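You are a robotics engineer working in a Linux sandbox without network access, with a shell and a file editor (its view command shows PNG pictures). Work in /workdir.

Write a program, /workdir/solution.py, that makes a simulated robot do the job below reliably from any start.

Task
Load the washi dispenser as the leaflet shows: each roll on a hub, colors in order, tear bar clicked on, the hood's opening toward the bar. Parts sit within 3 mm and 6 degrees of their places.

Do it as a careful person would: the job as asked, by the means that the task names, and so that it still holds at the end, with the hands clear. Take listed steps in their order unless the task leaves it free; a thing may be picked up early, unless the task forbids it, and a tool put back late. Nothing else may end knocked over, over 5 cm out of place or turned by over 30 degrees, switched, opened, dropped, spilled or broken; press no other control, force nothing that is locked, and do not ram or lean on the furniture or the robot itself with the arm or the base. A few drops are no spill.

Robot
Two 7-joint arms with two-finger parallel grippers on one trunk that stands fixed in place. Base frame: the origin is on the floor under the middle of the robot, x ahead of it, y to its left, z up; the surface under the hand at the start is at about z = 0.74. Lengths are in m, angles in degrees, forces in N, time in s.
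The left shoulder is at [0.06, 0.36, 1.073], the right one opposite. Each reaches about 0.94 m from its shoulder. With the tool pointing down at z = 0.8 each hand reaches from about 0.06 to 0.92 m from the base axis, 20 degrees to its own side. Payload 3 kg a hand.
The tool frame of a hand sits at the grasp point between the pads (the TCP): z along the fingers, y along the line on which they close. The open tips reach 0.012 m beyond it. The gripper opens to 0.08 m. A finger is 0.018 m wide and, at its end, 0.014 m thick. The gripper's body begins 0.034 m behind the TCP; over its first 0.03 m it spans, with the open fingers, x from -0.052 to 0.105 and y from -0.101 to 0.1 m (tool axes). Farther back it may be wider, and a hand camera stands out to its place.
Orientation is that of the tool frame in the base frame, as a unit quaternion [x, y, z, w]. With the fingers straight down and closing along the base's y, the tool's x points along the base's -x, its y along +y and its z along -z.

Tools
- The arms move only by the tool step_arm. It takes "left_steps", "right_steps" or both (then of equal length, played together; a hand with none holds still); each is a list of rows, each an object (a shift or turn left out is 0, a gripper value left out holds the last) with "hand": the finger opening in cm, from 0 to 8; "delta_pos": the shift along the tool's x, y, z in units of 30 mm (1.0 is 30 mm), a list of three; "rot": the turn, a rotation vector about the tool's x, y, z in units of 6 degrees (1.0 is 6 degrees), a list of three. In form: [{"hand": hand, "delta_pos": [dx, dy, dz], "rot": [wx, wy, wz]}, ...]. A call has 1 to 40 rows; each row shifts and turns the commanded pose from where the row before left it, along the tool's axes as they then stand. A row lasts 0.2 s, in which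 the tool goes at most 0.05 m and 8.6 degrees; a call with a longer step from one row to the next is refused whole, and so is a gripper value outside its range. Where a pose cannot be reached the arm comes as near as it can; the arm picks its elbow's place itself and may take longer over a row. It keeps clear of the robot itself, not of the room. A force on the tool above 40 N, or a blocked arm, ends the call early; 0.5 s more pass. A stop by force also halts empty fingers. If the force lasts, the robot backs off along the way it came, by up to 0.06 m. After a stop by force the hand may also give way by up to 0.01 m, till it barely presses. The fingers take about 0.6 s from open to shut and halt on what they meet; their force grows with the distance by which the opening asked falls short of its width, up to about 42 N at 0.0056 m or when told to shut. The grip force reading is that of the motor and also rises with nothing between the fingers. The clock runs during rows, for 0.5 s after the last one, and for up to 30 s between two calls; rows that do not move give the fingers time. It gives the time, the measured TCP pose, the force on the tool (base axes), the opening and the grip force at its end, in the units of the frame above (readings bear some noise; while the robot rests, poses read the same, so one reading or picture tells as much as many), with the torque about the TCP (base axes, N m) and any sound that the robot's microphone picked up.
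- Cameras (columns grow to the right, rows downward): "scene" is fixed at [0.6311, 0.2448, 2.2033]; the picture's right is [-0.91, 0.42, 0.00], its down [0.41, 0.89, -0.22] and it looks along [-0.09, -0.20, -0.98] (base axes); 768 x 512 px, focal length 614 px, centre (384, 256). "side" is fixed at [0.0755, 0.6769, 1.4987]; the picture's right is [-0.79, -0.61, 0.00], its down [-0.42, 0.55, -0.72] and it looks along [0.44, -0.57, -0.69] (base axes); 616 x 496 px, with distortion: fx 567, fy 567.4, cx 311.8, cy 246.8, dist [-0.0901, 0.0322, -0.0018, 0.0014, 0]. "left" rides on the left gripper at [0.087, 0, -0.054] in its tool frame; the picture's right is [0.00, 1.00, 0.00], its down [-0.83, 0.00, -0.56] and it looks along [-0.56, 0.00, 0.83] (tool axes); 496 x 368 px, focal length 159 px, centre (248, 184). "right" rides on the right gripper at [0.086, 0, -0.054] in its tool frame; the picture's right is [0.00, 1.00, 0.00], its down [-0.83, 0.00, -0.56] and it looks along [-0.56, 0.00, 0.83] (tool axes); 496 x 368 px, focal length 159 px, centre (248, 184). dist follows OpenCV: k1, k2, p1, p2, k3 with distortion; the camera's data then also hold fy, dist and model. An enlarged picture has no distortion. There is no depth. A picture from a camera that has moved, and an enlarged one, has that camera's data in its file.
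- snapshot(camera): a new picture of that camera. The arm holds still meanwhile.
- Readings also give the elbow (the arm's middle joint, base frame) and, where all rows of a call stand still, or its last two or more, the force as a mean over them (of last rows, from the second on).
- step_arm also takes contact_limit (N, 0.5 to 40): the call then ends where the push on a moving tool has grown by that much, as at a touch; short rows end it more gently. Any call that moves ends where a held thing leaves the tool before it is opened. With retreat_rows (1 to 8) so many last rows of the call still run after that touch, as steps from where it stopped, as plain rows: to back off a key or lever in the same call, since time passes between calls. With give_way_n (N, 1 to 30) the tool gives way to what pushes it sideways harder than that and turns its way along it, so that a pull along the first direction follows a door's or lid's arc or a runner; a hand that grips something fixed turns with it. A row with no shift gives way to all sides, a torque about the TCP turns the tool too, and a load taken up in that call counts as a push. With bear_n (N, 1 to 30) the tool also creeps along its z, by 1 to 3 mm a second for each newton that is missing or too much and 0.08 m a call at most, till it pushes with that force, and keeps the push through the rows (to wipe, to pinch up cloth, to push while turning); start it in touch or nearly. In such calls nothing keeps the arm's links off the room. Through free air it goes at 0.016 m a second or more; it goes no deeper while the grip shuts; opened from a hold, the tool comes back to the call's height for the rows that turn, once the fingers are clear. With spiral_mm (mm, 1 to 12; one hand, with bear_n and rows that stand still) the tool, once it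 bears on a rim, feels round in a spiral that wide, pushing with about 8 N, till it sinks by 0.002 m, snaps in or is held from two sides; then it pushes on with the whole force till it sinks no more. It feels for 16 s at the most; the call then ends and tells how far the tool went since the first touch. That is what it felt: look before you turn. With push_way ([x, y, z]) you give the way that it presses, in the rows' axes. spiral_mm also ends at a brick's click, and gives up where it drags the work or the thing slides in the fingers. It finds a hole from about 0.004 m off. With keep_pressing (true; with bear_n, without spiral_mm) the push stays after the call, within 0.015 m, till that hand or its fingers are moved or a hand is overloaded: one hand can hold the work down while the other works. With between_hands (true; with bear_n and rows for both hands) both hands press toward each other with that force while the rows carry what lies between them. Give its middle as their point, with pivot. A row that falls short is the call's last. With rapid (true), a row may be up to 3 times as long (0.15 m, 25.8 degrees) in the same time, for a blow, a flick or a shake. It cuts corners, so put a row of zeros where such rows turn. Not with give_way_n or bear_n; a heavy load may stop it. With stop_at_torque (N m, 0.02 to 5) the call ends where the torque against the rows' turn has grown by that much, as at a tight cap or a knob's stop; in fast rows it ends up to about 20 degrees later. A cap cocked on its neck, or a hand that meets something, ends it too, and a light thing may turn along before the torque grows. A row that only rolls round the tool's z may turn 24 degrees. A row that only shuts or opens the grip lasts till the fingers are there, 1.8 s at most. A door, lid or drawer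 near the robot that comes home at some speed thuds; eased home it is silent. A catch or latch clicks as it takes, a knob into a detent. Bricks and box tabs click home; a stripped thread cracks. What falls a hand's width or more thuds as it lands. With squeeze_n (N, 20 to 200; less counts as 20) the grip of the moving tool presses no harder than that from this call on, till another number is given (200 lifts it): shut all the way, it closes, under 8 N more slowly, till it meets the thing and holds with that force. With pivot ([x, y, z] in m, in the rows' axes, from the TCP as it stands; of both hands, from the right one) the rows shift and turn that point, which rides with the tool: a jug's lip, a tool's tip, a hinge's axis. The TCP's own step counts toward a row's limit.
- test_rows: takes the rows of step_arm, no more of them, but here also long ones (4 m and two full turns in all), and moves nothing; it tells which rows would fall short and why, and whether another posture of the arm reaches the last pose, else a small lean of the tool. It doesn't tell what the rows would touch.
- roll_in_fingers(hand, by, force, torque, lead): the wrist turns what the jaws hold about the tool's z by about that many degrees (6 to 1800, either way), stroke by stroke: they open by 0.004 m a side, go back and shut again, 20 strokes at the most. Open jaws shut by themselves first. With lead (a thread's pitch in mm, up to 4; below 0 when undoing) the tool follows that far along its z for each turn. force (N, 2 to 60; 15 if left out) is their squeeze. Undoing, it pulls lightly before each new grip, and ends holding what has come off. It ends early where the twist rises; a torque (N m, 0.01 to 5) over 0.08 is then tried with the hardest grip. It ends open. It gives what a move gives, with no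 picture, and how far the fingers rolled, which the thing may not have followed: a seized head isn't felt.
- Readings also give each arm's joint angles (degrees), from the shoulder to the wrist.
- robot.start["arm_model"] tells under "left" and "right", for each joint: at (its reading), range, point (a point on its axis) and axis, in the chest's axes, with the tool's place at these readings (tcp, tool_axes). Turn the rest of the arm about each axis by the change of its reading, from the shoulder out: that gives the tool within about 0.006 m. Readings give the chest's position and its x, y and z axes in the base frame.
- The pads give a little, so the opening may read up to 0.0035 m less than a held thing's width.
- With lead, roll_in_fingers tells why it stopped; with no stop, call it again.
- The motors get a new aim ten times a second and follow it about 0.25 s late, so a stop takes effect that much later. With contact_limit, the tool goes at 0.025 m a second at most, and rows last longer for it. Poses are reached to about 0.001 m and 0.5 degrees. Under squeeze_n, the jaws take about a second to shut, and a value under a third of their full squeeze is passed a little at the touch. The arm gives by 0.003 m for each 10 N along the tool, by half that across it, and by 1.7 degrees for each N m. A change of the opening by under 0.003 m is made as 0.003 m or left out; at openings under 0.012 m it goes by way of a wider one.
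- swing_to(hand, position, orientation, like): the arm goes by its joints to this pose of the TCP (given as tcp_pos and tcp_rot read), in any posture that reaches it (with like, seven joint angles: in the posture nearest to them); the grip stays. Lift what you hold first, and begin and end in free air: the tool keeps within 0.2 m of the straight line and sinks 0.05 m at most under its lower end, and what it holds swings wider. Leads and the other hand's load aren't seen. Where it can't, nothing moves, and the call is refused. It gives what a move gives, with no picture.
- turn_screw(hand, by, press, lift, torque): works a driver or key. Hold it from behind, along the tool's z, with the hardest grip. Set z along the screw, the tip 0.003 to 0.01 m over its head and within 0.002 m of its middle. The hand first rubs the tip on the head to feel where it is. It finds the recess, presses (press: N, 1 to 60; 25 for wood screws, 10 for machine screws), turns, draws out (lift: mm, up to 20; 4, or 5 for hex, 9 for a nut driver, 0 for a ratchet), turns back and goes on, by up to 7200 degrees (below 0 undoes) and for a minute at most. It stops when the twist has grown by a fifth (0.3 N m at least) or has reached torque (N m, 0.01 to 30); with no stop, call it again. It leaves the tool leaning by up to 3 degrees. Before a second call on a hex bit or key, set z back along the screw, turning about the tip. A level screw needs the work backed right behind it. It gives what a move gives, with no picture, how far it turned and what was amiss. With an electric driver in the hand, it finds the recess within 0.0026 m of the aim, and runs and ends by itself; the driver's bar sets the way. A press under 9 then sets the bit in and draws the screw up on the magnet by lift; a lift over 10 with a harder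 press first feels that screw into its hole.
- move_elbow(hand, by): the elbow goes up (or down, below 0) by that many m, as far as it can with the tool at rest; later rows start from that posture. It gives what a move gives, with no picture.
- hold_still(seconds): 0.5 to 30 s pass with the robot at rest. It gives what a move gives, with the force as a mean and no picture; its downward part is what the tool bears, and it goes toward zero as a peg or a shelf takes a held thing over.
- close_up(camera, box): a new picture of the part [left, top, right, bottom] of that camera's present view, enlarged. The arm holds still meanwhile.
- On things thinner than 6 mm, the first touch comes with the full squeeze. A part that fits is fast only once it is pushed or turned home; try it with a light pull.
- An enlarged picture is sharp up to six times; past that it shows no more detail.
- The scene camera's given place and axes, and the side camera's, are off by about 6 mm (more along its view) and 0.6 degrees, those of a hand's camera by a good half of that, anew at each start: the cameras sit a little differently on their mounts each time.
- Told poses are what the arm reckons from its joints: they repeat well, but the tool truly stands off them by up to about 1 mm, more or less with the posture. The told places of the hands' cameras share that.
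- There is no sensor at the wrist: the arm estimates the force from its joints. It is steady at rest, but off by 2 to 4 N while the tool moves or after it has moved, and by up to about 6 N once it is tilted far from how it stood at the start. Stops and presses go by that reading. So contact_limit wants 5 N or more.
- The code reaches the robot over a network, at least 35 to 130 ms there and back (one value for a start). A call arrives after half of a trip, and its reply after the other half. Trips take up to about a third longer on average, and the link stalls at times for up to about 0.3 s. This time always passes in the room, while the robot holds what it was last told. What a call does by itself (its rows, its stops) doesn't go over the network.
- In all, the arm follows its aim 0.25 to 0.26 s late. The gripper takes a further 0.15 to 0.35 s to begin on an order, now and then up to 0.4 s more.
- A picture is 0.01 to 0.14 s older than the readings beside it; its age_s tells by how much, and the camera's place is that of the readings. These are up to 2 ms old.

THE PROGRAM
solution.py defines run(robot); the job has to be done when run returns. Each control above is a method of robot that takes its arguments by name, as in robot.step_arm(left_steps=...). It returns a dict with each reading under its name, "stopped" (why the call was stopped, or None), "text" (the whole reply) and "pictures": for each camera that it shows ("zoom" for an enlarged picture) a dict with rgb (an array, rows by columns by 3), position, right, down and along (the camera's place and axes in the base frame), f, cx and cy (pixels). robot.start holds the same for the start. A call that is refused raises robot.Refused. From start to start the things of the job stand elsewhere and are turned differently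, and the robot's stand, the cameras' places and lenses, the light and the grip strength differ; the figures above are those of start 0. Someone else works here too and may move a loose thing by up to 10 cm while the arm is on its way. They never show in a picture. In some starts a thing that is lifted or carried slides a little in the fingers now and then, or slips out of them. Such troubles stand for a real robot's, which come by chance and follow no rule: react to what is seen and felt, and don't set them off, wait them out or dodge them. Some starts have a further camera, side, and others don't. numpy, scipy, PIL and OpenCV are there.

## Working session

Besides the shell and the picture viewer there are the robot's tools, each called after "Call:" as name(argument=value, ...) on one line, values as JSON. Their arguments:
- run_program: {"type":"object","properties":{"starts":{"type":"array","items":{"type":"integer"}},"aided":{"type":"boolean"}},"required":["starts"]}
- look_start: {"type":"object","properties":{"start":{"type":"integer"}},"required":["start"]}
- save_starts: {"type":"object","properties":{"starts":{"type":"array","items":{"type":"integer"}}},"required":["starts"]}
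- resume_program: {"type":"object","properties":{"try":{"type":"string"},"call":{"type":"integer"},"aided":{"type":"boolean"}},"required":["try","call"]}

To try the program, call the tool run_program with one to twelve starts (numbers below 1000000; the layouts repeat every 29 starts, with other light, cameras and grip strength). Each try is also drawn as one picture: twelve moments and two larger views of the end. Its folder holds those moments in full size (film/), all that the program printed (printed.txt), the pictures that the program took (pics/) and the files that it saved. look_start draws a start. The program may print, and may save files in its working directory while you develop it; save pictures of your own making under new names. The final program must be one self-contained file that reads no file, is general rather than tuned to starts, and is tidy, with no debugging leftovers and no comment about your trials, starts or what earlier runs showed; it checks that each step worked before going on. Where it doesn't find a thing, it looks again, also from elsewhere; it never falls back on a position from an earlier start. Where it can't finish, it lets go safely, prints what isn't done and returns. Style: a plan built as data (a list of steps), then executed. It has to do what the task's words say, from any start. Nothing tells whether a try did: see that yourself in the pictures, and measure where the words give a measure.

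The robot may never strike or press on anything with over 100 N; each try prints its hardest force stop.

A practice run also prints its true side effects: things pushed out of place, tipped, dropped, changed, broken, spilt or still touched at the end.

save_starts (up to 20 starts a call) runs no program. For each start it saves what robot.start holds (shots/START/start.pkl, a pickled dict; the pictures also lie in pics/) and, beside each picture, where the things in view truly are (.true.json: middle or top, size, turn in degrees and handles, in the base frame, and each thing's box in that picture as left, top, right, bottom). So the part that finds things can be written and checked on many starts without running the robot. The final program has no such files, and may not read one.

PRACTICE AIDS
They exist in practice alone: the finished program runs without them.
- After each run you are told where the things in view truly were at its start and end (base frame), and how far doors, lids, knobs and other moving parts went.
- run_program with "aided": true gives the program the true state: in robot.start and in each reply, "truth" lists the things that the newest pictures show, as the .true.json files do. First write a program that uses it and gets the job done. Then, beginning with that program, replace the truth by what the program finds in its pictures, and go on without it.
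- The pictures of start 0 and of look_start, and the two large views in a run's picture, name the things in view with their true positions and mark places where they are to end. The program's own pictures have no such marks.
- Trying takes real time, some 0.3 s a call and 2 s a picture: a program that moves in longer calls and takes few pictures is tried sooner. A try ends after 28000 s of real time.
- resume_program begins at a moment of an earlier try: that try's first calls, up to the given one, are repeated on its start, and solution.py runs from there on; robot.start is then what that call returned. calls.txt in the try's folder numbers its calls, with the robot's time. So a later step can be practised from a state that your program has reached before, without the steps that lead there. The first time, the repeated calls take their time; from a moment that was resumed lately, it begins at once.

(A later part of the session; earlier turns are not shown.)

```bash
cd /workdir; cat src/d_arm.py src/e_parts.py src/f_bench.py
```

```text
# ---------------------------------------------------------------- arms

UPPER_ARM, FOREARM, FOREARM_BEND = 0.3266, 0.3928, np.radians(12.1)
WRIST_OFFSET, WRIST_TO_TCP = 0.088, 0.2104
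TWIST_RANGE = (-209, 119)
ROW_SHIFT, ROW_TURN, MAX_ROWS = 0.03, 6.0, 40


class Arm:
    """One arm with its gripper and camera. Moves start from the measured pose."""

    def __init__(self, robot, side):
        self.robot, self.side = robot, side
        self.sign = 1 if side == 'left' else -1
        self.shoulder = np.add(robot.start['arm_model'][side]['point'][1], robot.start['chest position'])
        self.load = self.grasp = None
        self.read(robot.start)
        self.lens = View(robot.start['pictures'][side], np.eye(4))
        self.mount = inverse(self.pose) @ self.lens.pose
        self.correction, self.calibrated = np.eye(4), False
        self.rest = tool_at([0.35, self.sign * 0.56, TABLE_Z + 0.31])

    def read(self, reply):
        self.pose = shift(*reply[self.side + '_tcp_pos'])
        self.pose[:3, :3] = Rotation.from_quat(reply[self.side + '_tcp_rot']).as_matrix()
        self.width = reply[self.side + '_width']
        self.twist = reply[self.side + '_joint angles'][6]
        self.stopped = reply.get('stopped')
        self.text = reply.get('text', '')
        if self.load:
            self.load.pose = self.pose @ inverse(self.grasp)

    def posture(self, poses):
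        """With the elbow up: the reach to spare, the bend of the wrist and its last joint's angle."""
        x, y, z = (poses[..., :3, i] for i in range(3))
        knuckle = poses[..., :3, 3] - WRIST_TO_TCP * z
        forearm = knuckle - self.shoulder
        for _ in range(5):
            out = unit(forearm - np.sum(forearm * z, axis=-1, keepdims=True) * z)
            line = knuckle - WRIST_OFFSET * out - self.shoulder
            length = np.linalg.norm(line, axis=-1)
            cosine = (FOREARM ** 2 + length ** 2 - UPPER_ARM ** 2) / (2 * FOREARM * length)
            slope = np.arcsin(line[..., 2] / length) - np.arccos(np.clip(cosine, -1, 1)) - FOREARM_BEND
            forearm = unit(line * [1, 1, 0]) * np.cos(slope)[..., None] + UP * np.sin(slope)[..., None]
        twist = self.sign * np.degrees(np.arctan2(-np.sum(out * y, axis=-1), -np.sum(out * x, axis=-1)))
        middle = np.mean(TWIST_RANGE)
        return UPPER_ARM + FOREARM - length, angle(forearm, z), middle + wrap(twist - middle)

    def strain(self, poses):
        """The cost of holding the tool at these poses; infinite where they are out of reach."""
        spare, bend, twist = self.posture(poses)
        slack = np.minimum(twist - TWIST_RANGE[0], TWIST_RANGE[1] - twist)
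        cost = (np.clip(1 - spare / 0.05, 0, None) ** 2 * 4 + np.clip(1 - slack / 40, 0, None) ** 2 * 3
                + np.clip(1 - bend / 30, 0, None) ** 2 * 6)
        return np.where((spare > 0.003) & (slack > 6) & (bend > 8), cost, np.inf)

    def _angles(self, pose, twist=None):
        """A pose's yaw, wound the way that keeps the last joint within its range, and its lean after that."""
        yaw = heading(swing(pose[:3, 2], -UP) @ pose @ FINGERS_DOWN)
        lean = turn('z', -yaw) @ pose @ FINGERS_DOWN
        twist = self.posture(pose)[2] if twist is None else twist
        line = pose[:3, 3] - self.shoulder
        expected = self.sign * twist + np.degrees(np.arctan2(line[1], line[0]))
        return Rotation.from_matrix(lean[:3, :3]).as_rotvec(), expected + wrap(yaw - expected)

    def poses_along(self, path, step, swivel):
        poses = [self.pose]
        lean, yaw = self._angles(self.pose, self.twist)
        for goal in path:
            start = poses[-1]
            goal_lean, goal_yaw = self._angles(goal)
            distance, turned = apart(start, goal)
            if distance < 0.15 and turned < 20:
                goal_yaw = yaw + wrap(goal_yaw - yaw)
            turned = np.hypot(goal_yaw - yaw, np.degrees(np.linalg.norm(goal_lean - lean))) * 1.1
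            count = int(np.ceil(max(distance / step, turned / swivel, 1)))
            for t in np.arange(1, count + 1) / count:
                poses.append(shift(*(start[:3, 3] + t * (goal[:3, 3] - start[:3, 3])))
                             @ turn('z', yaw + t * (goal_yaw - yaw)) @ spin(lean + t * (goal_lean - lean)) @ FINGERS_DOWN)
            lean, yaw = goal_lean, goal_yaw
        return np.array(poses)

    def rows(self, path, step, swivel):
        poses = self.poses_along(path, step, swivel)
        return [{'delta_pos': (change[:3, 3] / ROW_SHIFT).tolist(),
                 'rot': (Rotation.from_matrix(change[:3, :3]).as_rotvec(degrees=True) / ROW_TURN).tolist()}
                for change in inverse(poses[:-1]) @ poses[1:]]

    def can_follow(self, path):
        try:
            reply = self.robot.test_rows(**{self.side + '_steps': self.rows(path, 0.2, 30)[:MAX_ROWS]})
        except self.robot.Refused:
            return False
        return 'every row is in reach' in reply['text']

    def send(self, rows, **options):
        for first in range(0, len(rows), MAX_ROWS):
            self.read(self.robot.step_arm(**{self.side + '_steps': rows[first:first + MAX_ROWS]}, **options))
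            if self.stopped:
                break

    def move(self, *path, opening=None):
        """Goes along the path through free air, more gently with a load."""
        rows = self.rows(path, 0.03 if self.load else 0.045, 8.0)
        if opening is not None:
            rows[0]['hand'] = 100 * opening
        self.send(rows)
        distance, turned = apart(self.pose, path[-1])
        if self.stopped or distance > 0.02 or turned > 5:
            raise Trouble(f'the {self.side} arm did not get where it was sent ({self.stopped})')

    def settle(self, goal, within=0.4 * MM):
        """Closes in on a pose nearby."""
        for _ in range(3):
            distance, turned = apart(self.pose, goal)
            if distance > within or turned > 0.35:
                self.move(goal)

    def feel(self, goal, force=8.0, step=0.005):
        """Goes slowly toward the goal until it touches something; tells how far short it ended."""
        self.send(self.rows([goal], step, 3.0), contact_limit=force)
        return apart(self.pose, goal)[0]

    def grip(self, opening, force=200):
        self.send([{'hand': 100 * opening}], squeeze_n=force)
        return self.width

    def hand(self):
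        return [(finger_solids(round(self.width / MM)), self.pose), (PALM, self.pose)]

    def look(self, points=None, blockers=()):
        """A view from the hand camera, enlarged to show the given points."""
        size = self.lens.size
        seen = np.array([[0, 0], size])
        if points is not None:
            camera = self.pose @ self.mount @ self.correction
            seen = np.clip(self.lens.project(apply(self.lens.pose @ inverse(camera), points)), 0, size)
        half = size / 2 * np.clip(np.max(np.ptp(seen, axis=0) / size), 1 / 6, 1)
        middle = np.clip((seen.min(axis=0) + seen.max(axis=0)) / 2, half, size - half)
        reply = self.robot.close_up(camera=self.side, box=np.concatenate([middle - half, middle + half]).tolist())
        return View(reply['pictures']['zoom'], self.correction, self.hand() + list(blockers))


# ---------------------------------------------------------------- the parts

def grasp_at(z, pitch=0.0, x=0.0):
    """The tool in a part's frame when the pads hold it at this place (mm), just above their tips."""
    return tool_at([x * MM, 0, z * MM], 0, pitch) @ shift(z=-6.5 * MM)


def grasp_above(z, pitch=0.0, x=0.0):
    """The grasp whose lowest finger corner stays at this height (mm)."""
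    return grasp_at(z + 5.5 * np.cos(np.radians(pitch)) + 9 * abs(np.sin(np.radians(pitch))), pitch, x)


def either_way(*degrees):
    return sorted({sign * value for value in degrees for sign in both(1)})


def lying(height, tilt_degrees, count):
    """Poses at this height (mm) over the table with this tilt, in so many headings."""
    return list(shift(z=TABLE_Z + height * MM) @ turns('z', *np.arange(count) * 360 / count) @ turn('x', tilt_degrees))


def bar_rolled(degrees):
    return shift(z=4.5 * MM) @ turn('x', degrees) @ shift(z=-4.5 * MM)


@dataclasses.dataclass(eq=False)
class Kind:
    """How a sort of part is found and held."""
    shape: Shape
    likeness: object            # what makes it stand out from above ...
    patch: tuple                # ... as a patch of this length, width and height over the table (mm)
    guesses: list               # the ways it may lie
    doubt: tuple                # how far a first fit may be turned off, about the part's axes (degrees)
    least_share: float          # the share of its edges that a right fit finds
    spins: object = ()          # the turns that leave it as it was
    grasps: list = ()
    opening: float = 0.0
    widths: tuple = ()          # the range of openings with the part between the pads
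    squeeze: float = 40.0
    rests: list = ()            # how it may be set down, with the cost of each way


ANY_SPIN = turns('z', *range(0, 360, 6))
ROLL_FROM_ABOVE = grasp_above(1)
ROLL_ON_EDGE = tool_at([0, 0, -10 * MM], 180, -90) @ shift(z=-4 * MM)
BAR_FROM_ABOVE = grasp_above(3.5)
BAR_BY_ITS_FACES = [bar_rolled(degrees) @ grasp_above(2.5, 0, x) for degrees in (-90, 90, 180) for x in both(30)]

BASES = Kind(BASE, mintness, (190, 90, 30), lying(5, 0, 72) + lying(13, 0, 72), (2, 2, 3), 0.28)
ROLLS = Kind(
    ROLL, vividness, (50, 50, 22), lying(17, 0, 1) + lying(17, 17, 8) + lying(32, 90, 16), (10, 10, 1), 0.45,
    ANY_SPIN, [grasp_above(-5, pitch) for pitch in either_way(0, 15, 30, 45, 60, 75)], 0.056, (0.041, 0.048), 30,
    [(turn('y', a), abs(a) / 8) for a in either_way(0, 30)])
HUBS = Kind(
    HUB, oddness, (30, 30, 25),
    [pose for height in (15, 23.5, 30) for degrees, count in ((0, 1), (31, 12), (55, 16), (79, 30), (105, 18), (130, 14),
                                                              (163, 6)) for pose in lying(height, degrees, count)],
    (25, 25, 1), 0.45, ANY_SPIN,
    [grasp_at(9.25, pitch) for pitch in either_way(0, 15, 30, 45, 56)]
    + [grasp_at(5, pitch) for pitch in either_way(70, 85, 100, 115)]
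    + [grasp_at(-3, pitch) for pitch in either_way(90, 105, 120, 140, 160)], 0.044, (0.025, 0.037), 25,
    [(turn('y', a), 1 + abs(a) / 40) for a in either_way(31, 79, 110)])
BARS = Kind(
    BAR, whiteness, (164, 12, 20), lying(12, 0, 90)[:45] + [pose @ bar_rolled(90) for pose in lying(14, 0, 90)],
    (8, 7, 3), 0.33, turns('z', 0, 180),
    [grasp_above(3, pitch, x) for pitch in either_way(0, 15, 30) for x in either_way(0, 30)], 0.023, (0.008, 0.0145), 42,
    [(bar_rolled(a), abs(a) / 15) for a in either_way(0, 90)])
HOODS = Kind(
    HOOD, mintness, (42, 16, 75), lying(7, 0, 72)[:36], (9, 9, 4), 0.2, turns('z', 0),
    [turn('z', yaw) @ grasp_above(59.5, pitch) for yaw in (0, 180) for pitch in either_way(0, 15, 30)],
    0.025, (0.008, 0.0145), 42, [(np.eye(4), 0)])


@dataclasses.dataclass(eq=False)
class Part:
    name: str
    kind: Kind
    seat: object = None         # its place in the frame of the dispenser's base
    pose: object = None         # None while it isn't found
    shape: Shape = None
    hue: float = 0.0            # of a roll: the colour that its bay asks for
    seen_hue: float = 0.0
    mounted: bool = False
    set_downs: int = 0

    def __post_init__(self):
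        self.shape = self.kind.shape

    def middle(self):
        return apply(self.pose, self.shape.middle)


# ---------------------------------------------------------------- the bench, and moving over it

HOVER = 0.055
Choice = collections.namedtuple('Choice', 'cost part arm grasp spin')


def hover(tools, height=HOVER):
    """Poses that far above these, along a way on which the open fingers pass what lies between them."""
    closing = tools[..., :3, 1]
    result = np.array(tools)
    result[..., :3, 3] += height * unit(UP - closing[..., 2:] * closing)
    return result


def lightest(costs, surcharge):
    """The least sum of a known cost and a surcharge that is dear to work out: (sum, index)."""
    best = np.inf, None
    for i in np.argsort(costs):
        if costs[i] >= best[0]:
            break
        total = costs[i] + surcharge(i)
        if total < best[0]:
            best = total, i
    return best


def gap_to(obstacles, solids, pose):
    back = inverse(pose)
    return min((solids.gap(other, back @ place) for other, place in obstacles), default=1.0)


class Bench:
    """What is known of the things on the table, and where a hand can go among them."""

    def __init__(self, robot):
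        self.arms = [Arm(robot, 'left'), Arm(robot, 'right')]
        self.board = self.leaflet = None
        self.base = Part('base', BASES)
        bays = (np.arange(BAY_COUNT) - BAY_COUNT // 2) * BAY_PITCH
        self.rolls = [Part(f'roll {number}', ROLLS,
                           shift(x * MM, AXLE_Y * MM, AXLE_Z * MM) @ turn('y', 90) @ turn('z', 180))
                      for number, x in enumerate(bays, 1)]
        self.hubs = [Part('hub', HUBS) for _ in bays]
        self.bar = Part('tear bar', BARS, shift(0, RAIL_Y * MM, RAIL_Z * MM))
        self.hood = Part('hood', HOODS, shift(0, AXLE_Y * MM, PLATE_Z * MM))
        self.parts = [self.base, *self.rolls, self.hood, self.bar, *self.hubs]
        self.surveys, self.up_to_date = 0, False
        self.mishaps = []

    def other(self, arm):
        return self.arms[1 - self.arms.index(arm)]

    def loads(self):
        return [arm.load for arm in self.arms if arm.load]

    def place_base(self, pose):
        self.base.pose = on_board(pose)
        for part in self.parts:
            if part.mounted:
                part.pose = self.base.pose @ part.seat

    def things(self, but):
        fixtures = [(BOARD, self.board), (LEAFLET, self.leaflet)]
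        return [(shape, pose) for shape, pose in fixtures + [(p.shape, p.pose) for p in self.parts if p not in but]
                if pose is not None]

    def obstacles(self, *but):
        return [(shape.bulk, pose) for shape, pose in self.things(but)]

    def look(self, arm, points, *subjects):
        """A view of these points in which everything but the subjects may stand in the way."""
        blockers = [(shape.solids, pose) for shape, pose in self.things(subjects) if shape is not BOARD]
        return arm.look(points, blockers + self.other(arm).hand())

    def margin_on_board(self, points):
        """How far inside the board's outline these points lie."""
        local = apply(inverse(self.board), points)
        return np.minimum(BOARD_X * MM - np.abs(local[..., 0]), BOARD_Y * MM - np.abs(local[..., 1]))

    def height(self, points):
        """The height of these points over the board or the table."""
        return points[..., 2] - np.where(self.margin_on_board(points) > -2 * MM, BOARD_Z, TABLE_Z)

    def effort(self, arm, tools, opening):
        """The cost of coming down to these tool poses, as far as it doesn't depend on things nearby."""
        lean, slant = angle(tools[:, :3, 2], -UP), 90 - angle(tools[:, :3, 1], UP)
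        costs = np.maximum(arm.strain(tools), arm.strain(hover(tools))) + (lean / 30) ** 2 + (slant / 9) ** 2
        for solids, least in ((finger_solids(round(opening / MM)), 1.2 * MM), (PALM, 6 * MM)):
            costs[self.height(apply(tools, solids.corners)).min(axis=-1) < least] = np.inf
        for mishap in self.mishaps:
            near = np.linalg.norm(tools[:, :3, 3] - mishap[:3, 3], axis=-1) < 0.08
            turned = Rotation.from_matrix(mishap[:3, :3].T @ tools[:, :3, :3]).magnitude()
            costs += 3 * near * np.exp(-(turned / 0.4) ** 2)
        return np.where(lean < 62, costs, np.inf)

    @staticmethod
    def crowding(tool, opening, obstacles):
        """The cost of how near the hand comes to other things; infinite where it could touch them."""
        cost = 0
        for solids, least, ample in ((finger_solids(round(opening / MM)), 1.5, 8), (PALM, 5, 20)):
            gap = gap_to(obstacles, solids, tool) / MM
            if gap < least:
                return np.inf
            cost += 4 * ramp(gap, ample, least) ** 2
        return cost

    def easiest(self, arm, tools, opening, obstacles, costs=0.0):
        """Of these tool poses, the one that is best to go to: (cost, index)."""
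        return lightest(costs + self.effort(arm, tools, opening), lambda i: self.crowding(tools[i], opening, obstacles))

    def choose(self, parts, arms, grasps, sequel, near=None):
        """The best way to take one of the parts, counting the cost of what is to follow; None if there is none."""
        choices = []
        for arm, grasp in itertools.product(arms, grasps):
            follow_up = None
            for part in parts:
                tools = part.pose @ part.kind.spins @ grasp
                costs = 0.0 if near is None else angle(tools[:, :3, 0], near[:3, 0]) / 15
                cost, i = self.easiest(arm, tools, part.kind.opening, self.obstacles(part), costs)
                if i is not None:
                    follow_up = sequel(arm, grasp) if follow_up is None else follow_up
                    choices.append(Choice(cost + follow_up, part, arm, grasp, part.kind.spins[i]))
        return min((choice for choice in choices if choice.cost < np.inf), key=lambda choice: choice.cost, default=None)

    def free_spots(self, *but):
        """Places on the board with room around them, best where both arms reach: (points, costs)."""
        points = apply(self.board, box(np.arange(-340, 341, 20), np.arange(-110, 111, 20), [4]) * MM)
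        room = self.margin_on_board(points) + 0.01
        for solids, pose in self.obstacles(*but):
            room = np.minimum(room, solids.distance(apply(inverse(pose), points)))
        costs = np.where(room > 0.028, 5 * ramp(room, 0.075, 0.028) ** 2, np.inf)
        for arm in self.arms:
            costs += np.minimum(arm.strain(np.array([tool_at(point + 0.05 * UP) for point in points])), 8)
        best = np.argsort(costs)[:24]
        return points[best], costs[best]

    def routes(self, arm, goal):
        for height in TABLE_Z + np.array([0.13, 0.19, 0.27]):
            up, over = (raised(pose, max(height - pose[2, 3], 0)) for pose in (arm.pose, goal))
            yield [up, over, goal]
            middle = (up[:3, 3] + over[:3, 3]) / 2
            for yaw in heading(goal @ FINGERS_DOWN), 0:
                yield [up, tool_at([min(middle[0], 0.5), middle[1], max(middle[2], height)], yaw), over, goal]

    def travel(self, arm, goal, opening=None, then=(), alone=True):
        """Takes a hand to the goal over everything on the table, with the other arm out of the way."""
        if alone:
            self.park(self.other(arm))
        obstacles = self.obstacles(arm.load) + self.other(arm).hand()
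        bodies = [(finger_solids(round(max(opening or 0, arm.width) / MM)), np.eye(4)), (PALM, np.eye(4))]
        bodies += [(arm.load.shape.bulk, inverse(arm.grasp))] if arm.load else []

        def gap(tool):
            return min(gap_to(obstacles, solids, tool @ place) for solids, place in bodies)

        needed = min(0.015, gap(arm.pose) - 2 * MM, gap(goal) - 2 * MM)
        routes = [(path, arm.poses_along(path, 0.02, 8.0)) for path in self.routes(arm, goal)]
        for path, poses in sorted(routes, key=lambda route: np.sum(arm.strain(route[1]) > 6)):
            if all(gap(pose) >= needed for pose in poses) and arm.can_follow([*path, *then]):
                return arm.move(*path, opening=opening)
        self.mishaps.append(goal)
        raise Trouble(f'the {arm.side} arm has no way to its goal')

    def park(self, arm):
        if apart(arm.pose, arm.rest)[0] > 0.02:
            self.travel(arm, arm.rest, alone=False)

    def go_and_see(self, arm, target, yaw):
        """Brings a hand camera to where it looks down on the target, as nearly along this yaw as it can."""
        options = box(range(-90, 91, 15), either_way(0, 12, 24), either_way(0, 15))
        views = np.array([tool_at(target, yaw + turned, pitch) @ turn('x', roll) for turned, pitch, roll in options])
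        distances = np.array([0.11, 0.15, 0.2])
        tools = np.concatenate([views @ shift(0.02, 0, -distance) for distance in distances])
        costs = np.add.outer(distances / 0.04, (options[:, 0] / 25) ** 2).ravel()
        costs[apply(tools, finger_solids(80).corners)[..., 2].min(axis=-1) < BOARD_Z + 0.09] = np.inf
        _, i = self.easiest(arm, tools, 0.08, self.obstacles(), costs)
        if i is None:
            raise Trouble(f'the {arm.side} arm has no place to look from')
        self.travel(arm, tools[i], 0.08)
```

```bash
cd /workdir; cat src/g_finding.py src/h_handling.py
```

```text
# ---------------------------------------------------------------- finding things

STATIONS = [(0.0, 0.2, 0.29, 0, 8), (-0.05, 0.3, 0.26, -60, 0), (-0.03, 0.18, 0.24, 45, 0)]


def find_board(bench):
    """Finds the board from where the hands are, else from higher up."""
    guesses = shift(0.55, 0, BOARD_Z) @ turns('z', *np.arange(-105, -74, 1.5))
    for x in (None, 0.45, 0.62):
        if x is not None:
            for arm in bench.arms:
                arm.move(raised(arm.pose, 0.05), tool_at([x, arm.sign * 0.22, TABLE_Z + 0.38]))
        fit = best_fit(BOARD, [bench.look(arm, None) for arm in bench.arms], guesses, 0.28,
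                       stiffness((50, 50, 5), (0.5, 0.5, 10)), tries=2)
        if fit.share > 0.15:
            bench.board = on_board(fit.pose)
            return
    raise Trouble('the board is not in sight')


def read_leaflet(bench):
    """Finds the leaflet behind the board and takes the order of the colours from its view from above."""
    arm = bench.arms[0]
    standing = [bench.board @ shift(0, 0.21, z * MM) @ turn('z', yaw) @ turn('x', 60)
                for yaw in range(-16, 17, 2) for z in (-10, -5, 0)]
    for aside, back in ((0.03, 0.02), (0.1, 0.06), (-0.04, 0.06)):
        bench.travel(arm, tool_at(bench.board[:3, 3] + [-back, aside, 0.25], 0, -12), 0.08)
        view = bench.look(arm, apply(bench.board, box(both(270), (110, 310), (-9, 200)) * MM))
        fit = best_fit(LEAFLET, [view], standing, 0.12, stiffness((50, 50, 6), (2, 2, 10)), tries=6)
        if fit.share > 0.22:
            view = bench.look(arm, apply(fit.pose, box((5, 195), (0, 95), [0]) * MM))
            for roll, printed in zip(bench.rolls, printed_hues(view, fit.pose)):
                roll.hue = printed
            bench.leaflet = fit.pose
            return
    raise Trouble('the leaflet is not in sight')


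def printed_hues(view, leaflet):
    """The hues of the rolls in the leaflet's view from above, from the first bay to the last."""
    def colour(us, vs):
        return view.colours(apply(leaflet, box(us, vs, [0]) * MM)).mean(axis=0)

    paper, plate = colour((8, 10, 12), range(25, 65, 4)), colour(range(40, 160, 4), (27, 29))
    readings = [np.array([colour(u + offset + np.linspace(-4, 4, 5), np.linspace(40, 63, 15))
                          for u in 50.5 + 24.73 * np.arange(BAY_COUNT)]) for offset in range(-10, 11)]
    stripes = max(readings, key=lambda colours: np.linalg.norm(unit(colours) - unit(plate), axis=1).sum())
    return [hue(stripe[None] / paper) for stripe in stripes]


def calibrate_camera(bench, arm):
    """Learns how a hand camera sits on its mount by looking at the base from several sides."""
    line = bench.base.middle() - arm.shoulder
    sightings, rough = [], bench.base.pose
    for yaw in np.degrees(np.arctan2(line[1], line[0])) + arm.sign * np.array([75, 0, -75, -150]):
        bench.go_and_see(arm, bench.base.middle() + 0.02 * UP, yaw)
        view = bench.look(arm, apply(rough, box(both(85), both(55), (0, 45)) * MM), bench.base)
        fit = best_fit(BASE, [view], [raised(rough, z * MM) for z in range(-8, 9, 4)], 0.022, stiffness(20, 3), tries=3)
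        if fit.share > BASES.least_share:
            sightings.append((view.pose, fit.pose))
    if len(sightings) < 3:
        raise Trouble(f'the {arm.side} camera did not find the base again')
    arm.correction, pose = calibrate(sightings)
    arm.calibrated = True
    bench.place_base(pose)


def recognise_roll(views, pose):
    """Tells a bare roll from one with a hub in it: (shape, fit)."""
    upward = pose if pose[2, 2] > 0 else pose @ turn('x', 180)
    poses = [upward, upward @ turn('x', 180)] if tilt(upward) > 60 else [upward]
    looks = [(shape, refine(shape, views, pose, stiffness(1, 3), 1.5 * MM))
             for shape in (ROLL, ROLL_WITH_HUB_UP, ROLL_ON_HUB) for pose in poses]
    return max(looks, key=lambda look: look[1].share)


def recognise_bar(views, pose):
    """Tells on which of its faces the tear bar lies; its holes show unless that is a side."""
    fits = [strongest(search(BAR, views, pose @ bar_rolled(a + flip), 2, (6, 2, 1)) for flip in (0, 180))
            for a in (0, 90)]
    level, on_side = sorted(fits, key=lambda fit: -abs(fit.pose[2, 2]))
    return level if holes_show(views, level.pose) > 0.25 else on_side


def seeds(bench, kind, overview, count):
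    """Where something like this kind of part shows among what isn't known yet: (strength, place) each."""
    arm, view = overview
    length, width, height = kind.patch
    chart = Chart(view, [bench.board[0, 3], bench.board[1, 3] + arm.sign * 0.22, TABLE_Z + height * MM], 0.28, 2 * MM)
    rays = chart.points.reshape(-1, 3) - view.eye
    ground = view.eye + rays * (BOARD_Z - view.eye[2]) / rays[:, 2:]
    known = [(shape.solids, pose) for shape, pose in bench.things([]) if shape is not BOARD]
    unexplained = cv2.erode(np.uint8(view.sees(ground, known)).reshape(chart.shown.shape), np.ones((5, 5)))
    local, sheet = (apply(inverse(pose), chart.points) for pose in (bench.board, bench.leaflet))
    allowed = (np.abs(local[..., 1]) < 0.26) & (arm.sign * local[..., 0] < 0.02) & chart.shown
    allowed &= (sheet[..., 2] > 0) | (np.abs(sheet[..., 0]) > 0.21)
    return spots(chart, kind.likeness(chart.rgb / table_colour(chart)) * unexplained, allowed, length, width, count)


def sighting_at(bench, kind, place):
    """Takes a close look at a place from the stations: the best match for this kind as (shape, fit, view)."""
    guesses = shift(*place[:2]) @ np.array(kind.guesses)
    around = apply(guesses[0], kind.shape.middle) + box(*[both(0.8 * kind.shape.radius + 0.018)] * 2, both(0.03))
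    arms = bench.arms if kind in (BARS, HOODS) else [bench.arms[int(place[1] < bench.board[1, 3])]]
    views = [bench.look(arm, around) for arm in arms]
    if kind is BASES:
        return BASE, best_fit(BASE, views, guesses, 0.035, stiffness(20, 3)), views[0]
    fit = best_fit(kind.shape, views, guesses, 0.022, tries=6)
    fit = strongest([fit, search(kind.shape, views, fit.pose, 6, kind.doubt)])
    return *(recognise_roll(views, fit.pose) if kind is ROLLS else (kind.shape, fit)), views[0]


def scan(bench, parts, overviews, former):
    """Tries likely places until these parts of one kind are found; doubtful matches count only at the end."""
    kind, missing, doubtful = parts[0].kind, list(parts), []
    places = [(np.inf, place) for place in former]
    places += [seed for overview in overviews for seed in seeds(bench, kind, overview, len(parts) + 3)]

    def free(place):
        return all(solids.distance(apply(inverse(pose), place)) > 4 * MM
                   for solids, pose in bench.obstacles(bench.base) if solids is not BOARD.bulk)

    def accept(shape, fit, view):
        if missing and fit.share > kind.least_share and free(apply(fit.pose, shape.middle)):
            part = missing.pop(0)
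            part.shape, part.pose = shape, fit.pose
            if kind is ROLLS:
                part.seen_hue = roll_hue(view, fit.pose)

    for strength, place in sorted(places, key=lambda seed: -seed[0]):
        if missing and strength > 0.03 and free(place):
            sighting = sighting_at(bench, kind, place)
            if sighting[1].share > 1.3 * kind.least_share:
                accept(*sighting)
            else:
                doubtful.append(sighting)
    for sighting in sorted(doubtful, key=lambda sighting: -sighting[1].share):
        accept(*sighting)


def roll_hue(view, pose):
    points = np.vstack([ring(20, z) for z in both(8.05)] + [ring(23.05, z) for z in (-4, 0, 4)])
    points = apply(pose, points * MM)
    return hue(view.colours(points[view.sees(points, [(ROLL.solids, pose)])]))


def sort_rolls(rolls):
    """Hands what was seen of the loose rolls to the bays whose colours they match."""
    seen = [(roll.pose, roll.shape, roll.seen_hue) for roll in rolls if roll.pose is not None]
    misfits = wrap(np.subtract.outer([roll.hue for roll in rolls], [sighting[2] for sighting in seen])) ** 2
    for roll in rolls:
        roll.pose = None
    for i, j in zip(*linear_sum_assignment(misfits)):
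        rolls[i].pose, rolls[i].shape, rolls[i].seen_hue = seen[j]
        if len(seen) == len(rolls):
            rolls[i].hue = rolls[i].seen_hue


def overlook(bench):
    """Takes both hands to the next pair of stations; gives each camera's view of its half of the board."""
    ahead, aside, height, yaw, pitch = STATIONS[bench.surveys % len(STATIONS)]
    x, y = bench.board[:2, 3]
    for arm in sorted(bench.arms, key=lambda arm: arm.sign * (arm.pose[1, 3] - y)):
        station = tool_at([x + ahead, y + arm.sign * aside, TABLE_Z + height], arm.sign * yaw, pitch)
        bench.travel(arm, station, None if arm.load else 0.08, alone=False)
    halves = [box(x + np.array(both(0.24)), y + arm.sign * np.array([-0.06, 0.5]), [BOARD_Z]) for arm in bench.arms]
    overviews = [(arm, bench.look(arm, half, *bench.parts)) for arm, half in zip(bench.arms, halves)]
    if all(arm.calibrated for arm in bench.arms):
        bench.board = on_board(best_fit(BOARD, [view for _, view in overviews], bench.board @ turns('z', -1, 0, 1),
                                        0.02, stiffness((20, 20, 2), (0.3, 0.3, 3))).pose)
    return overviews


def survey(bench, kinds=(BASES, ROLLS, HOODS, BARS, HUBS)):
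    """Finds afresh every part of these kinds that is not in a hand, from as many stations as it takes."""
    loose = [part for part in bench.parts if part.kind in kinds and not part.mounted and part not in bench.loads()]
    former = {kind: [part.middle() for part in loose if part.kind is kind and part.pose is not None] for kind in kinds}

    def missing(kind):
        parts = [part for part in loose if part.kind is kind and part.pose is None]
        if kind is HUBS:
            wanted = sum(roll.shape is ROLL for roll in bench.rolls)
            return parts[:max(wanted - sum(hub.pose is not None for hub in bench.hubs), 0)]
        return parts

    for attempt in range(len(STATIONS)):
        overviews = overlook(bench)
        if attempt == 0:
            for part in loose:
                part.pose = None
        for kind in kinds:
            if missing(kind):
                scan(bench, missing(kind), overviews, former[kind])
            if kind is BASES and bench.base.pose is not None:
                bench.place_base(bench.base.pose)
            if kind is ROLLS:
                sort_rolls([part for part in loose if part.kind is ROLLS])
        if not any(missing(kind) for kind in kinds):
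            break
        bench.surveys += 1
    if bench.base.pose is None:
        raise Trouble('the base is not in sight')
    bench.up_to_date = HUBS in kinds


def inspect(bench, arm, part, earlier=(), millimetres=6):
    """Measures a part from where the hand is, together with earlier views of it."""
    view = bench.look(arm, part.shape.surroundings(part.pose, (millimetres + 3) * MM), part)
    fit = search(part.shape, [*earlier, view], part.pose, millimetres, part.kind.doubt)
    if refine(part.shape, [view], fit.pose, stiffness(0.3, 0.3), MM).share < 0.8 * part.kind.least_share:
        raise Trouble(f'the {part.name} is not where it was')
    part.pose = fit.pose
    return view


def examine(bench, arm, part):
    """Looks at a long part from both sides, to tell how it lies; gives the views."""
    views = []
    for side in both(90):
        bench.go_and_see(arm, part.middle(), heading(part.pose) + side)
        views.append(bench.look(arm, part.shape.surroundings(part.pose, 0.012), part))
    fit = search(part.shape, views, part.pose, 8, part.kind.doubt)
    if part.kind is BARS:
        fit = recognise_bar(views, fit.pose)
    if fit.share < part.kind.least_share:
        raise Trouble(f'the {part.name} is not where it was')
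    part.pose = fit.pose
    if part.kind is HOODS:
        open_side, closed_side = (np.nanmean([hem_shows(view, fit.pose, side) for view in views]) for side in both(1))
        if open_side > closed_side:
            part.pose = fit.pose @ turn('z', 180)
    return views


# ---------------------------------------------------------------- handling

EASY = 9.0


def holds(arm, kind):
    return kind.widths[0] < arm.width < kind.widths[1]


def take(bench, choice, sequel, grasps, earlier=()):
    """Picks a part up, after measuring it from close by."""
    part, arm, kind = choice.part, choice.arm, choice.part.kind
    for _ in range(4):
        tool = part.pose @ choice.spin @ choice.grasp
        bench.travel(arm, hover(tool), kind.opening, then=[tool])
        inspect(bench, arm, part, earlier)
        choice = bench.choose([part], [arm], grasps, sequel, near=arm.pose)
        if choice is None:
            return False
        tool = part.pose @ choice.spin @ choice.grasp
        distance, turned = apart(hover(tool), arm.pose)
        if distance < 0.012 and turned < 10:
            break
    else:
        raise Trouble(f'the {part.name} looks different each time')
    arm.settle(hover(tool, 0.025))
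    if arm.feel(tool) > 2.5 * MM:
        raise Trouble(f'the fingers met something on the way to the {part.name}')
    arm.settle(tool, 0.6 * MM)
    arm.grip(0, kind.squeeze)
    if not holds(arm, kind):
        raise Trouble(f'the fingers missed the {part.name}')
    arm.load, arm.grasp, part.mounted = part, choice.grasp, False
    if part.shape is ROLL_WITH_HUB_UP:
        part.shape = ROLL_ON_HUB
    arm.move(hover(arm.pose))
    return True


def measure_load(bench, arm, view=None):
    """Finds how the part now sits between the pads, where it may have slid or turned."""
    part = arm.load
    if not holds(arm, part.kind):
        raise Trouble(f'the {part.name} has left the fingers')
    view = view or bench.look(arm, part.shape.surroundings(part.pose, 0.01), part)
    held = inverse(arm.grasp)
    rough = search(part.shape, [view], part.pose, 6, (3, 12, 1), arm.pose).pose
    slid = moved(held, change_between(held, inverse(arm.pose) @ rough) * [1, 0, 1, 0, 1, 0])
    belief = stiffness((1.5, 0.3, 1.5), (1.5, 3, 0.5), arm.pose)
    fit = strongest(refine(part.shape, [view], arm.pose @ start, belief) for start in (held, slid))
    if fit.share < 0.7 * part.kind.least_share:
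        raise Trouble(f'the {part.name} does not sit in the fingers as it should')
    part.pose, arm.grasp = fit.pose, inverse(fit.pose) @ arm.pose


def let_go(arm, opening):
    """Opens the fingers and draws them up and away."""
    arm.load = arm.grasp = None
    arm.grip(opening)
    arm.move(hover(arm.pose))


def resting_places(bench, part):
    """Poses in which a part could be set down on the board, and their costs."""
    points, spot_costs = bench.free_spots(part)
    corners, poses, costs = part.kind.shape.solids.corners, [], []
    for rest, rest_cost in part.kind.rests:
        height = BOARD_Z - apply(rest, corners)[:, 2].min()
        for point, cost in zip(points, spot_costs):
            poses.append(shift(*point[:2], height) @ turns('z', *range(0, 360, 15)) @ rest)
            costs.append(np.full(len(poses[-1]), cost + rest_cost))
    poses, costs = np.concatenate(poses), np.concatenate(costs)
    bounds = part.kind.shape.bulk.corners
    inside = bench.margin_on_board(apply(poses, bounds)).min(axis=-1) > 0.006
    return poses[inside], costs[inside]


def resting_place(bench, arm, part, grasp, places):
    """The best of these places for a part held so: (cost, pose)."""
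    poses, costs = places
    tools, obstacles = poses @ grasp, bench.obstacles(part)

    def crowding(i):
        gap = gap_to(obstacles, part.shape.bulk, poses[i]) / MM
        return bench.crowding(tools[i], part.kind.opening, obstacles) + 3 * ramp(gap, 25, 6) if gap > 6 else np.inf

    cost, i = lightest(costs + bench.effort(arm, tools, part.kind.opening), crowding)
    return cost, None if i is None else poses[i]


def set_down(bench, arm):
    """Lays what a hand holds on a free spot of the board."""
    part = arm.load
    _, place = resting_place(bench, arm, part, arm.grasp, resting_places(bench, part))
    if place is None:
        raise Trouble(f'there is no place for the {part.name}')
    bench.travel(arm, hover(place @ arm.grasp), then=[place @ arm.grasp])
    measure_load(bench, arm)
    arm.settle(hover(place @ arm.grasp, 0.02))
    if arm.feel(raised(place @ arm.grasp, -0.3 * MM)) > 5 * MM:
        raise Trouble(f'the {part.name} met something on its way down')
    if part.shape is ROLL_ON_HUB:
        part.shape = ROLL_WITH_HUB_UP
    part.set_downs += 1
    let_go(arm, part.kind.opening)
    if part.shape.turned:
        settled = min(part.kind.guesses, key=lambda pose: angle(pose[:3, 2], part.pose[:3, 2]))
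        part.pose[:3, :3] = settled[:3, :3]
    inspect(bench, arm, part, millimetres=10)


def ferry(bench, parts, earlier=()):
    """Moves one of these parts to where it lies well and both hands can get at it."""
    grasps, places = parts[0].kind.grasps, resting_places(bench, parts[0])

    def sequel(arm, grasp):
        return resting_place(bench, arm, parts[0], grasp, places)[0]

    choice = bench.choose(parts, bench.arms, grasps, sequel)
    if choice is None or not take(bench, choice, sequel, grasps, earlier):
        raise Trouble(f'no hand can get at the {parts[0].name}')
    set_down(bench, choice.arm)


def hand_over(bench, giver, grasp):
    """Passes a part to the other hand, which takes it with this grasp. The two hands meet in a V."""
    part, taker, opening = giver.load, bench.other(giver), giver.load.kind.opening + 0.005
    backs = -giver.grasp[:3, 2], -grasp[:3, 2]
    up, left = unit(backs[0] + backs[1]), giver.sign * unit(backs[0] - backs[1])
    meeting = shift(*part.shape.middle)
    meeting[:3, :3] = np.column_stack([np.cross(left, up), left, up])
    points, spot_costs = bench.free_spots(part)
    options = box(range(len(points)), (0.12, 0.16), either_way(0, 15, 30))
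    poses = np.array([shift(*points[int(i)] + height * UP) @ turn('z', yaw) for i, height, yaw in options])
    poses, waiting = poses @ inverse(meeting), grasp @ shift(z=-0.06)
    costs = spot_costs[options[:, 0].astype(int)] / 2 + options[:, 1] / 0.04 + (options[:, 2] / 30) ** 2
    obstacles, holds_at = bench.obstacles(part), ((giver, giver.grasp), (taker, grasp), (taker, waiting))
    _, i = lightest(costs + sum(arm.strain(poses @ hold) for arm, hold in holds_at),
                    lambda i: sum(bench.crowding(poses[i] @ hold, opening, obstacles) for _, hold in holds_at))
    if i is None:
        raise Trouble('the hands have no place to meet')
    bench.travel(giver, poses[i] @ giver.grasp)
    measure_load(bench, giver)
    bench.travel(taker, part.pose @ waiting, opening, then=[part.pose @ grasp], alone=False)
    view = bench.look(taker, part.shape.surroundings(part.pose, 0.008), part)
    fit = refine(part.shape, [view], part.pose, stiffness(1.5, 0.7), 3 * MM)
    if fit.share < 0.7 * part.kind.least_share:
        raise Trouble(f'the other hand does not see the {part.name}')
    taker.settle(fit.pose @ grasp @ shift(z=-0.04))
    if taker.feel(fit.pose @ grasp) > 3 * MM:
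        raise Trouble('the hands met too early')
    taker.settle(fit.pose @ grasp, 0.6 * MM)
    taker.grip(0, part.kind.squeeze)
    if not holds(taker, part.kind):
        raise Trouble(f'the other hand missed the {part.name}')
    taker.load, taker.grasp, giver.load, giver.grasp = part, grasp, None, None
    giver.grip(opening)
    giver.move(giver.pose @ shift(z=-0.08))
    return taker


def line_up(bench, arm, fixture, seat, height):
    """Brings the load to this height over its seat, seeing both in one picture; gives the seat's pose."""
    part, place = arm.load, fixture.pose
    for _ in range(3):
        points = np.vstack([part.shape.surroundings(pose, 0.012) for pose in (part.pose, place @ seat)])
        view = bench.look(arm, points, part, fixture)
        others = view.blockers
        view.blockers = others + [(fixture.shape.solids, place)]
        measure_load(bench, arm, view)
        view.blockers = others + [(part.shape.solids, part.pose)]
        belief = stiffness((3, 3, 1), (0.3, 0.3, 1))
        fit = strongest([refine(fixture.shape, [view], place, belief),
                         best_fit(fixture.shape, [view], place @ turns('z', -2, 0, 2), 0.008, belief, tries=2)])
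        if fit.share < 0.8 * fixture.kind.least_share:
            raise Trouble(f'the {fixture.name} is not where it was')
        place = fit.pose
        goal = raised(place @ seat @ arm.grasp, height)
        if bench.crowding(place @ seat @ arm.grasp, arm.width, bench.obstacles(part, fixture, *bench.rolls)) == np.inf:
            raise Trouble(f'the {part.name} has turned too far in the fingers')
        near = apart(arm.pose, goal)[0] < 3 * MM
        arm.settle(goal)
        if near:
            break
    if fixture is bench.base:
        bench.place_base(place)
    return place @ seat


def lower(bench, arm, fixture, seat, height, stages, tolerance):
    """Lowers the load into its seat through these shifts, and lines it up again whenever it is stopped."""
    start = raised(fixture.pose @ seat @ arm.grasp, height + 0.02)
    bench.travel(arm, start, then=[fixture.pose @ seat @ arm.grasp])
    for _ in range(3):
        goal = line_up(bench, arm, fixture, seat, height) @ arm.grasp
        above, axes = arm.pose, turn('z', heading(fixture.pose))
        if all(arm.feel(shift(*apply(axes, stage) * MM) @ goal) < tolerance for stage in stages):
            return goal
        arm.move(above)
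    raise Trouble(f'the {arm.load.name} does not go into its place')


def confirm_mounted(bench, arm, part):
    """Checks from close by that a part sits in its place on the base."""
    place = bench.base.pose @ part.seat
    view = bench.look(arm, part.shape.surroundings(place, 0.02), part, bench.base)
    others = view.blockers
    view.blockers = others + [(part.shape.solids, place)]
    base = refine(BASE, [view], bench.base.pose, stiffness((3, 3, 1), (0.3, 0.3, 1)), 3 * MM).pose
    view.blockers = others + [(BASE.solids, base)]
    place = base @ part.seat
    fit = strongest([refine(part.shape, [view], place, stiffness(2, 2)), search(part.shape, [view], place, 4, (3, 3, 3))])
    part.pose = fit.pose
    distance = np.linalg.norm(apply(fit.pose, part.shape.middle) - apply(place, part.shape.middle))
    if fit.share < 0.7 * part.kind.least_share or distance > 2.5 * MM or angle(fit.pose[:3, 2], place[:3, 2]) > 5:
        raise Trouble(f'the {part.name} does not sit in its place')
    part.mounted = True
    bench.place_base(base)
```

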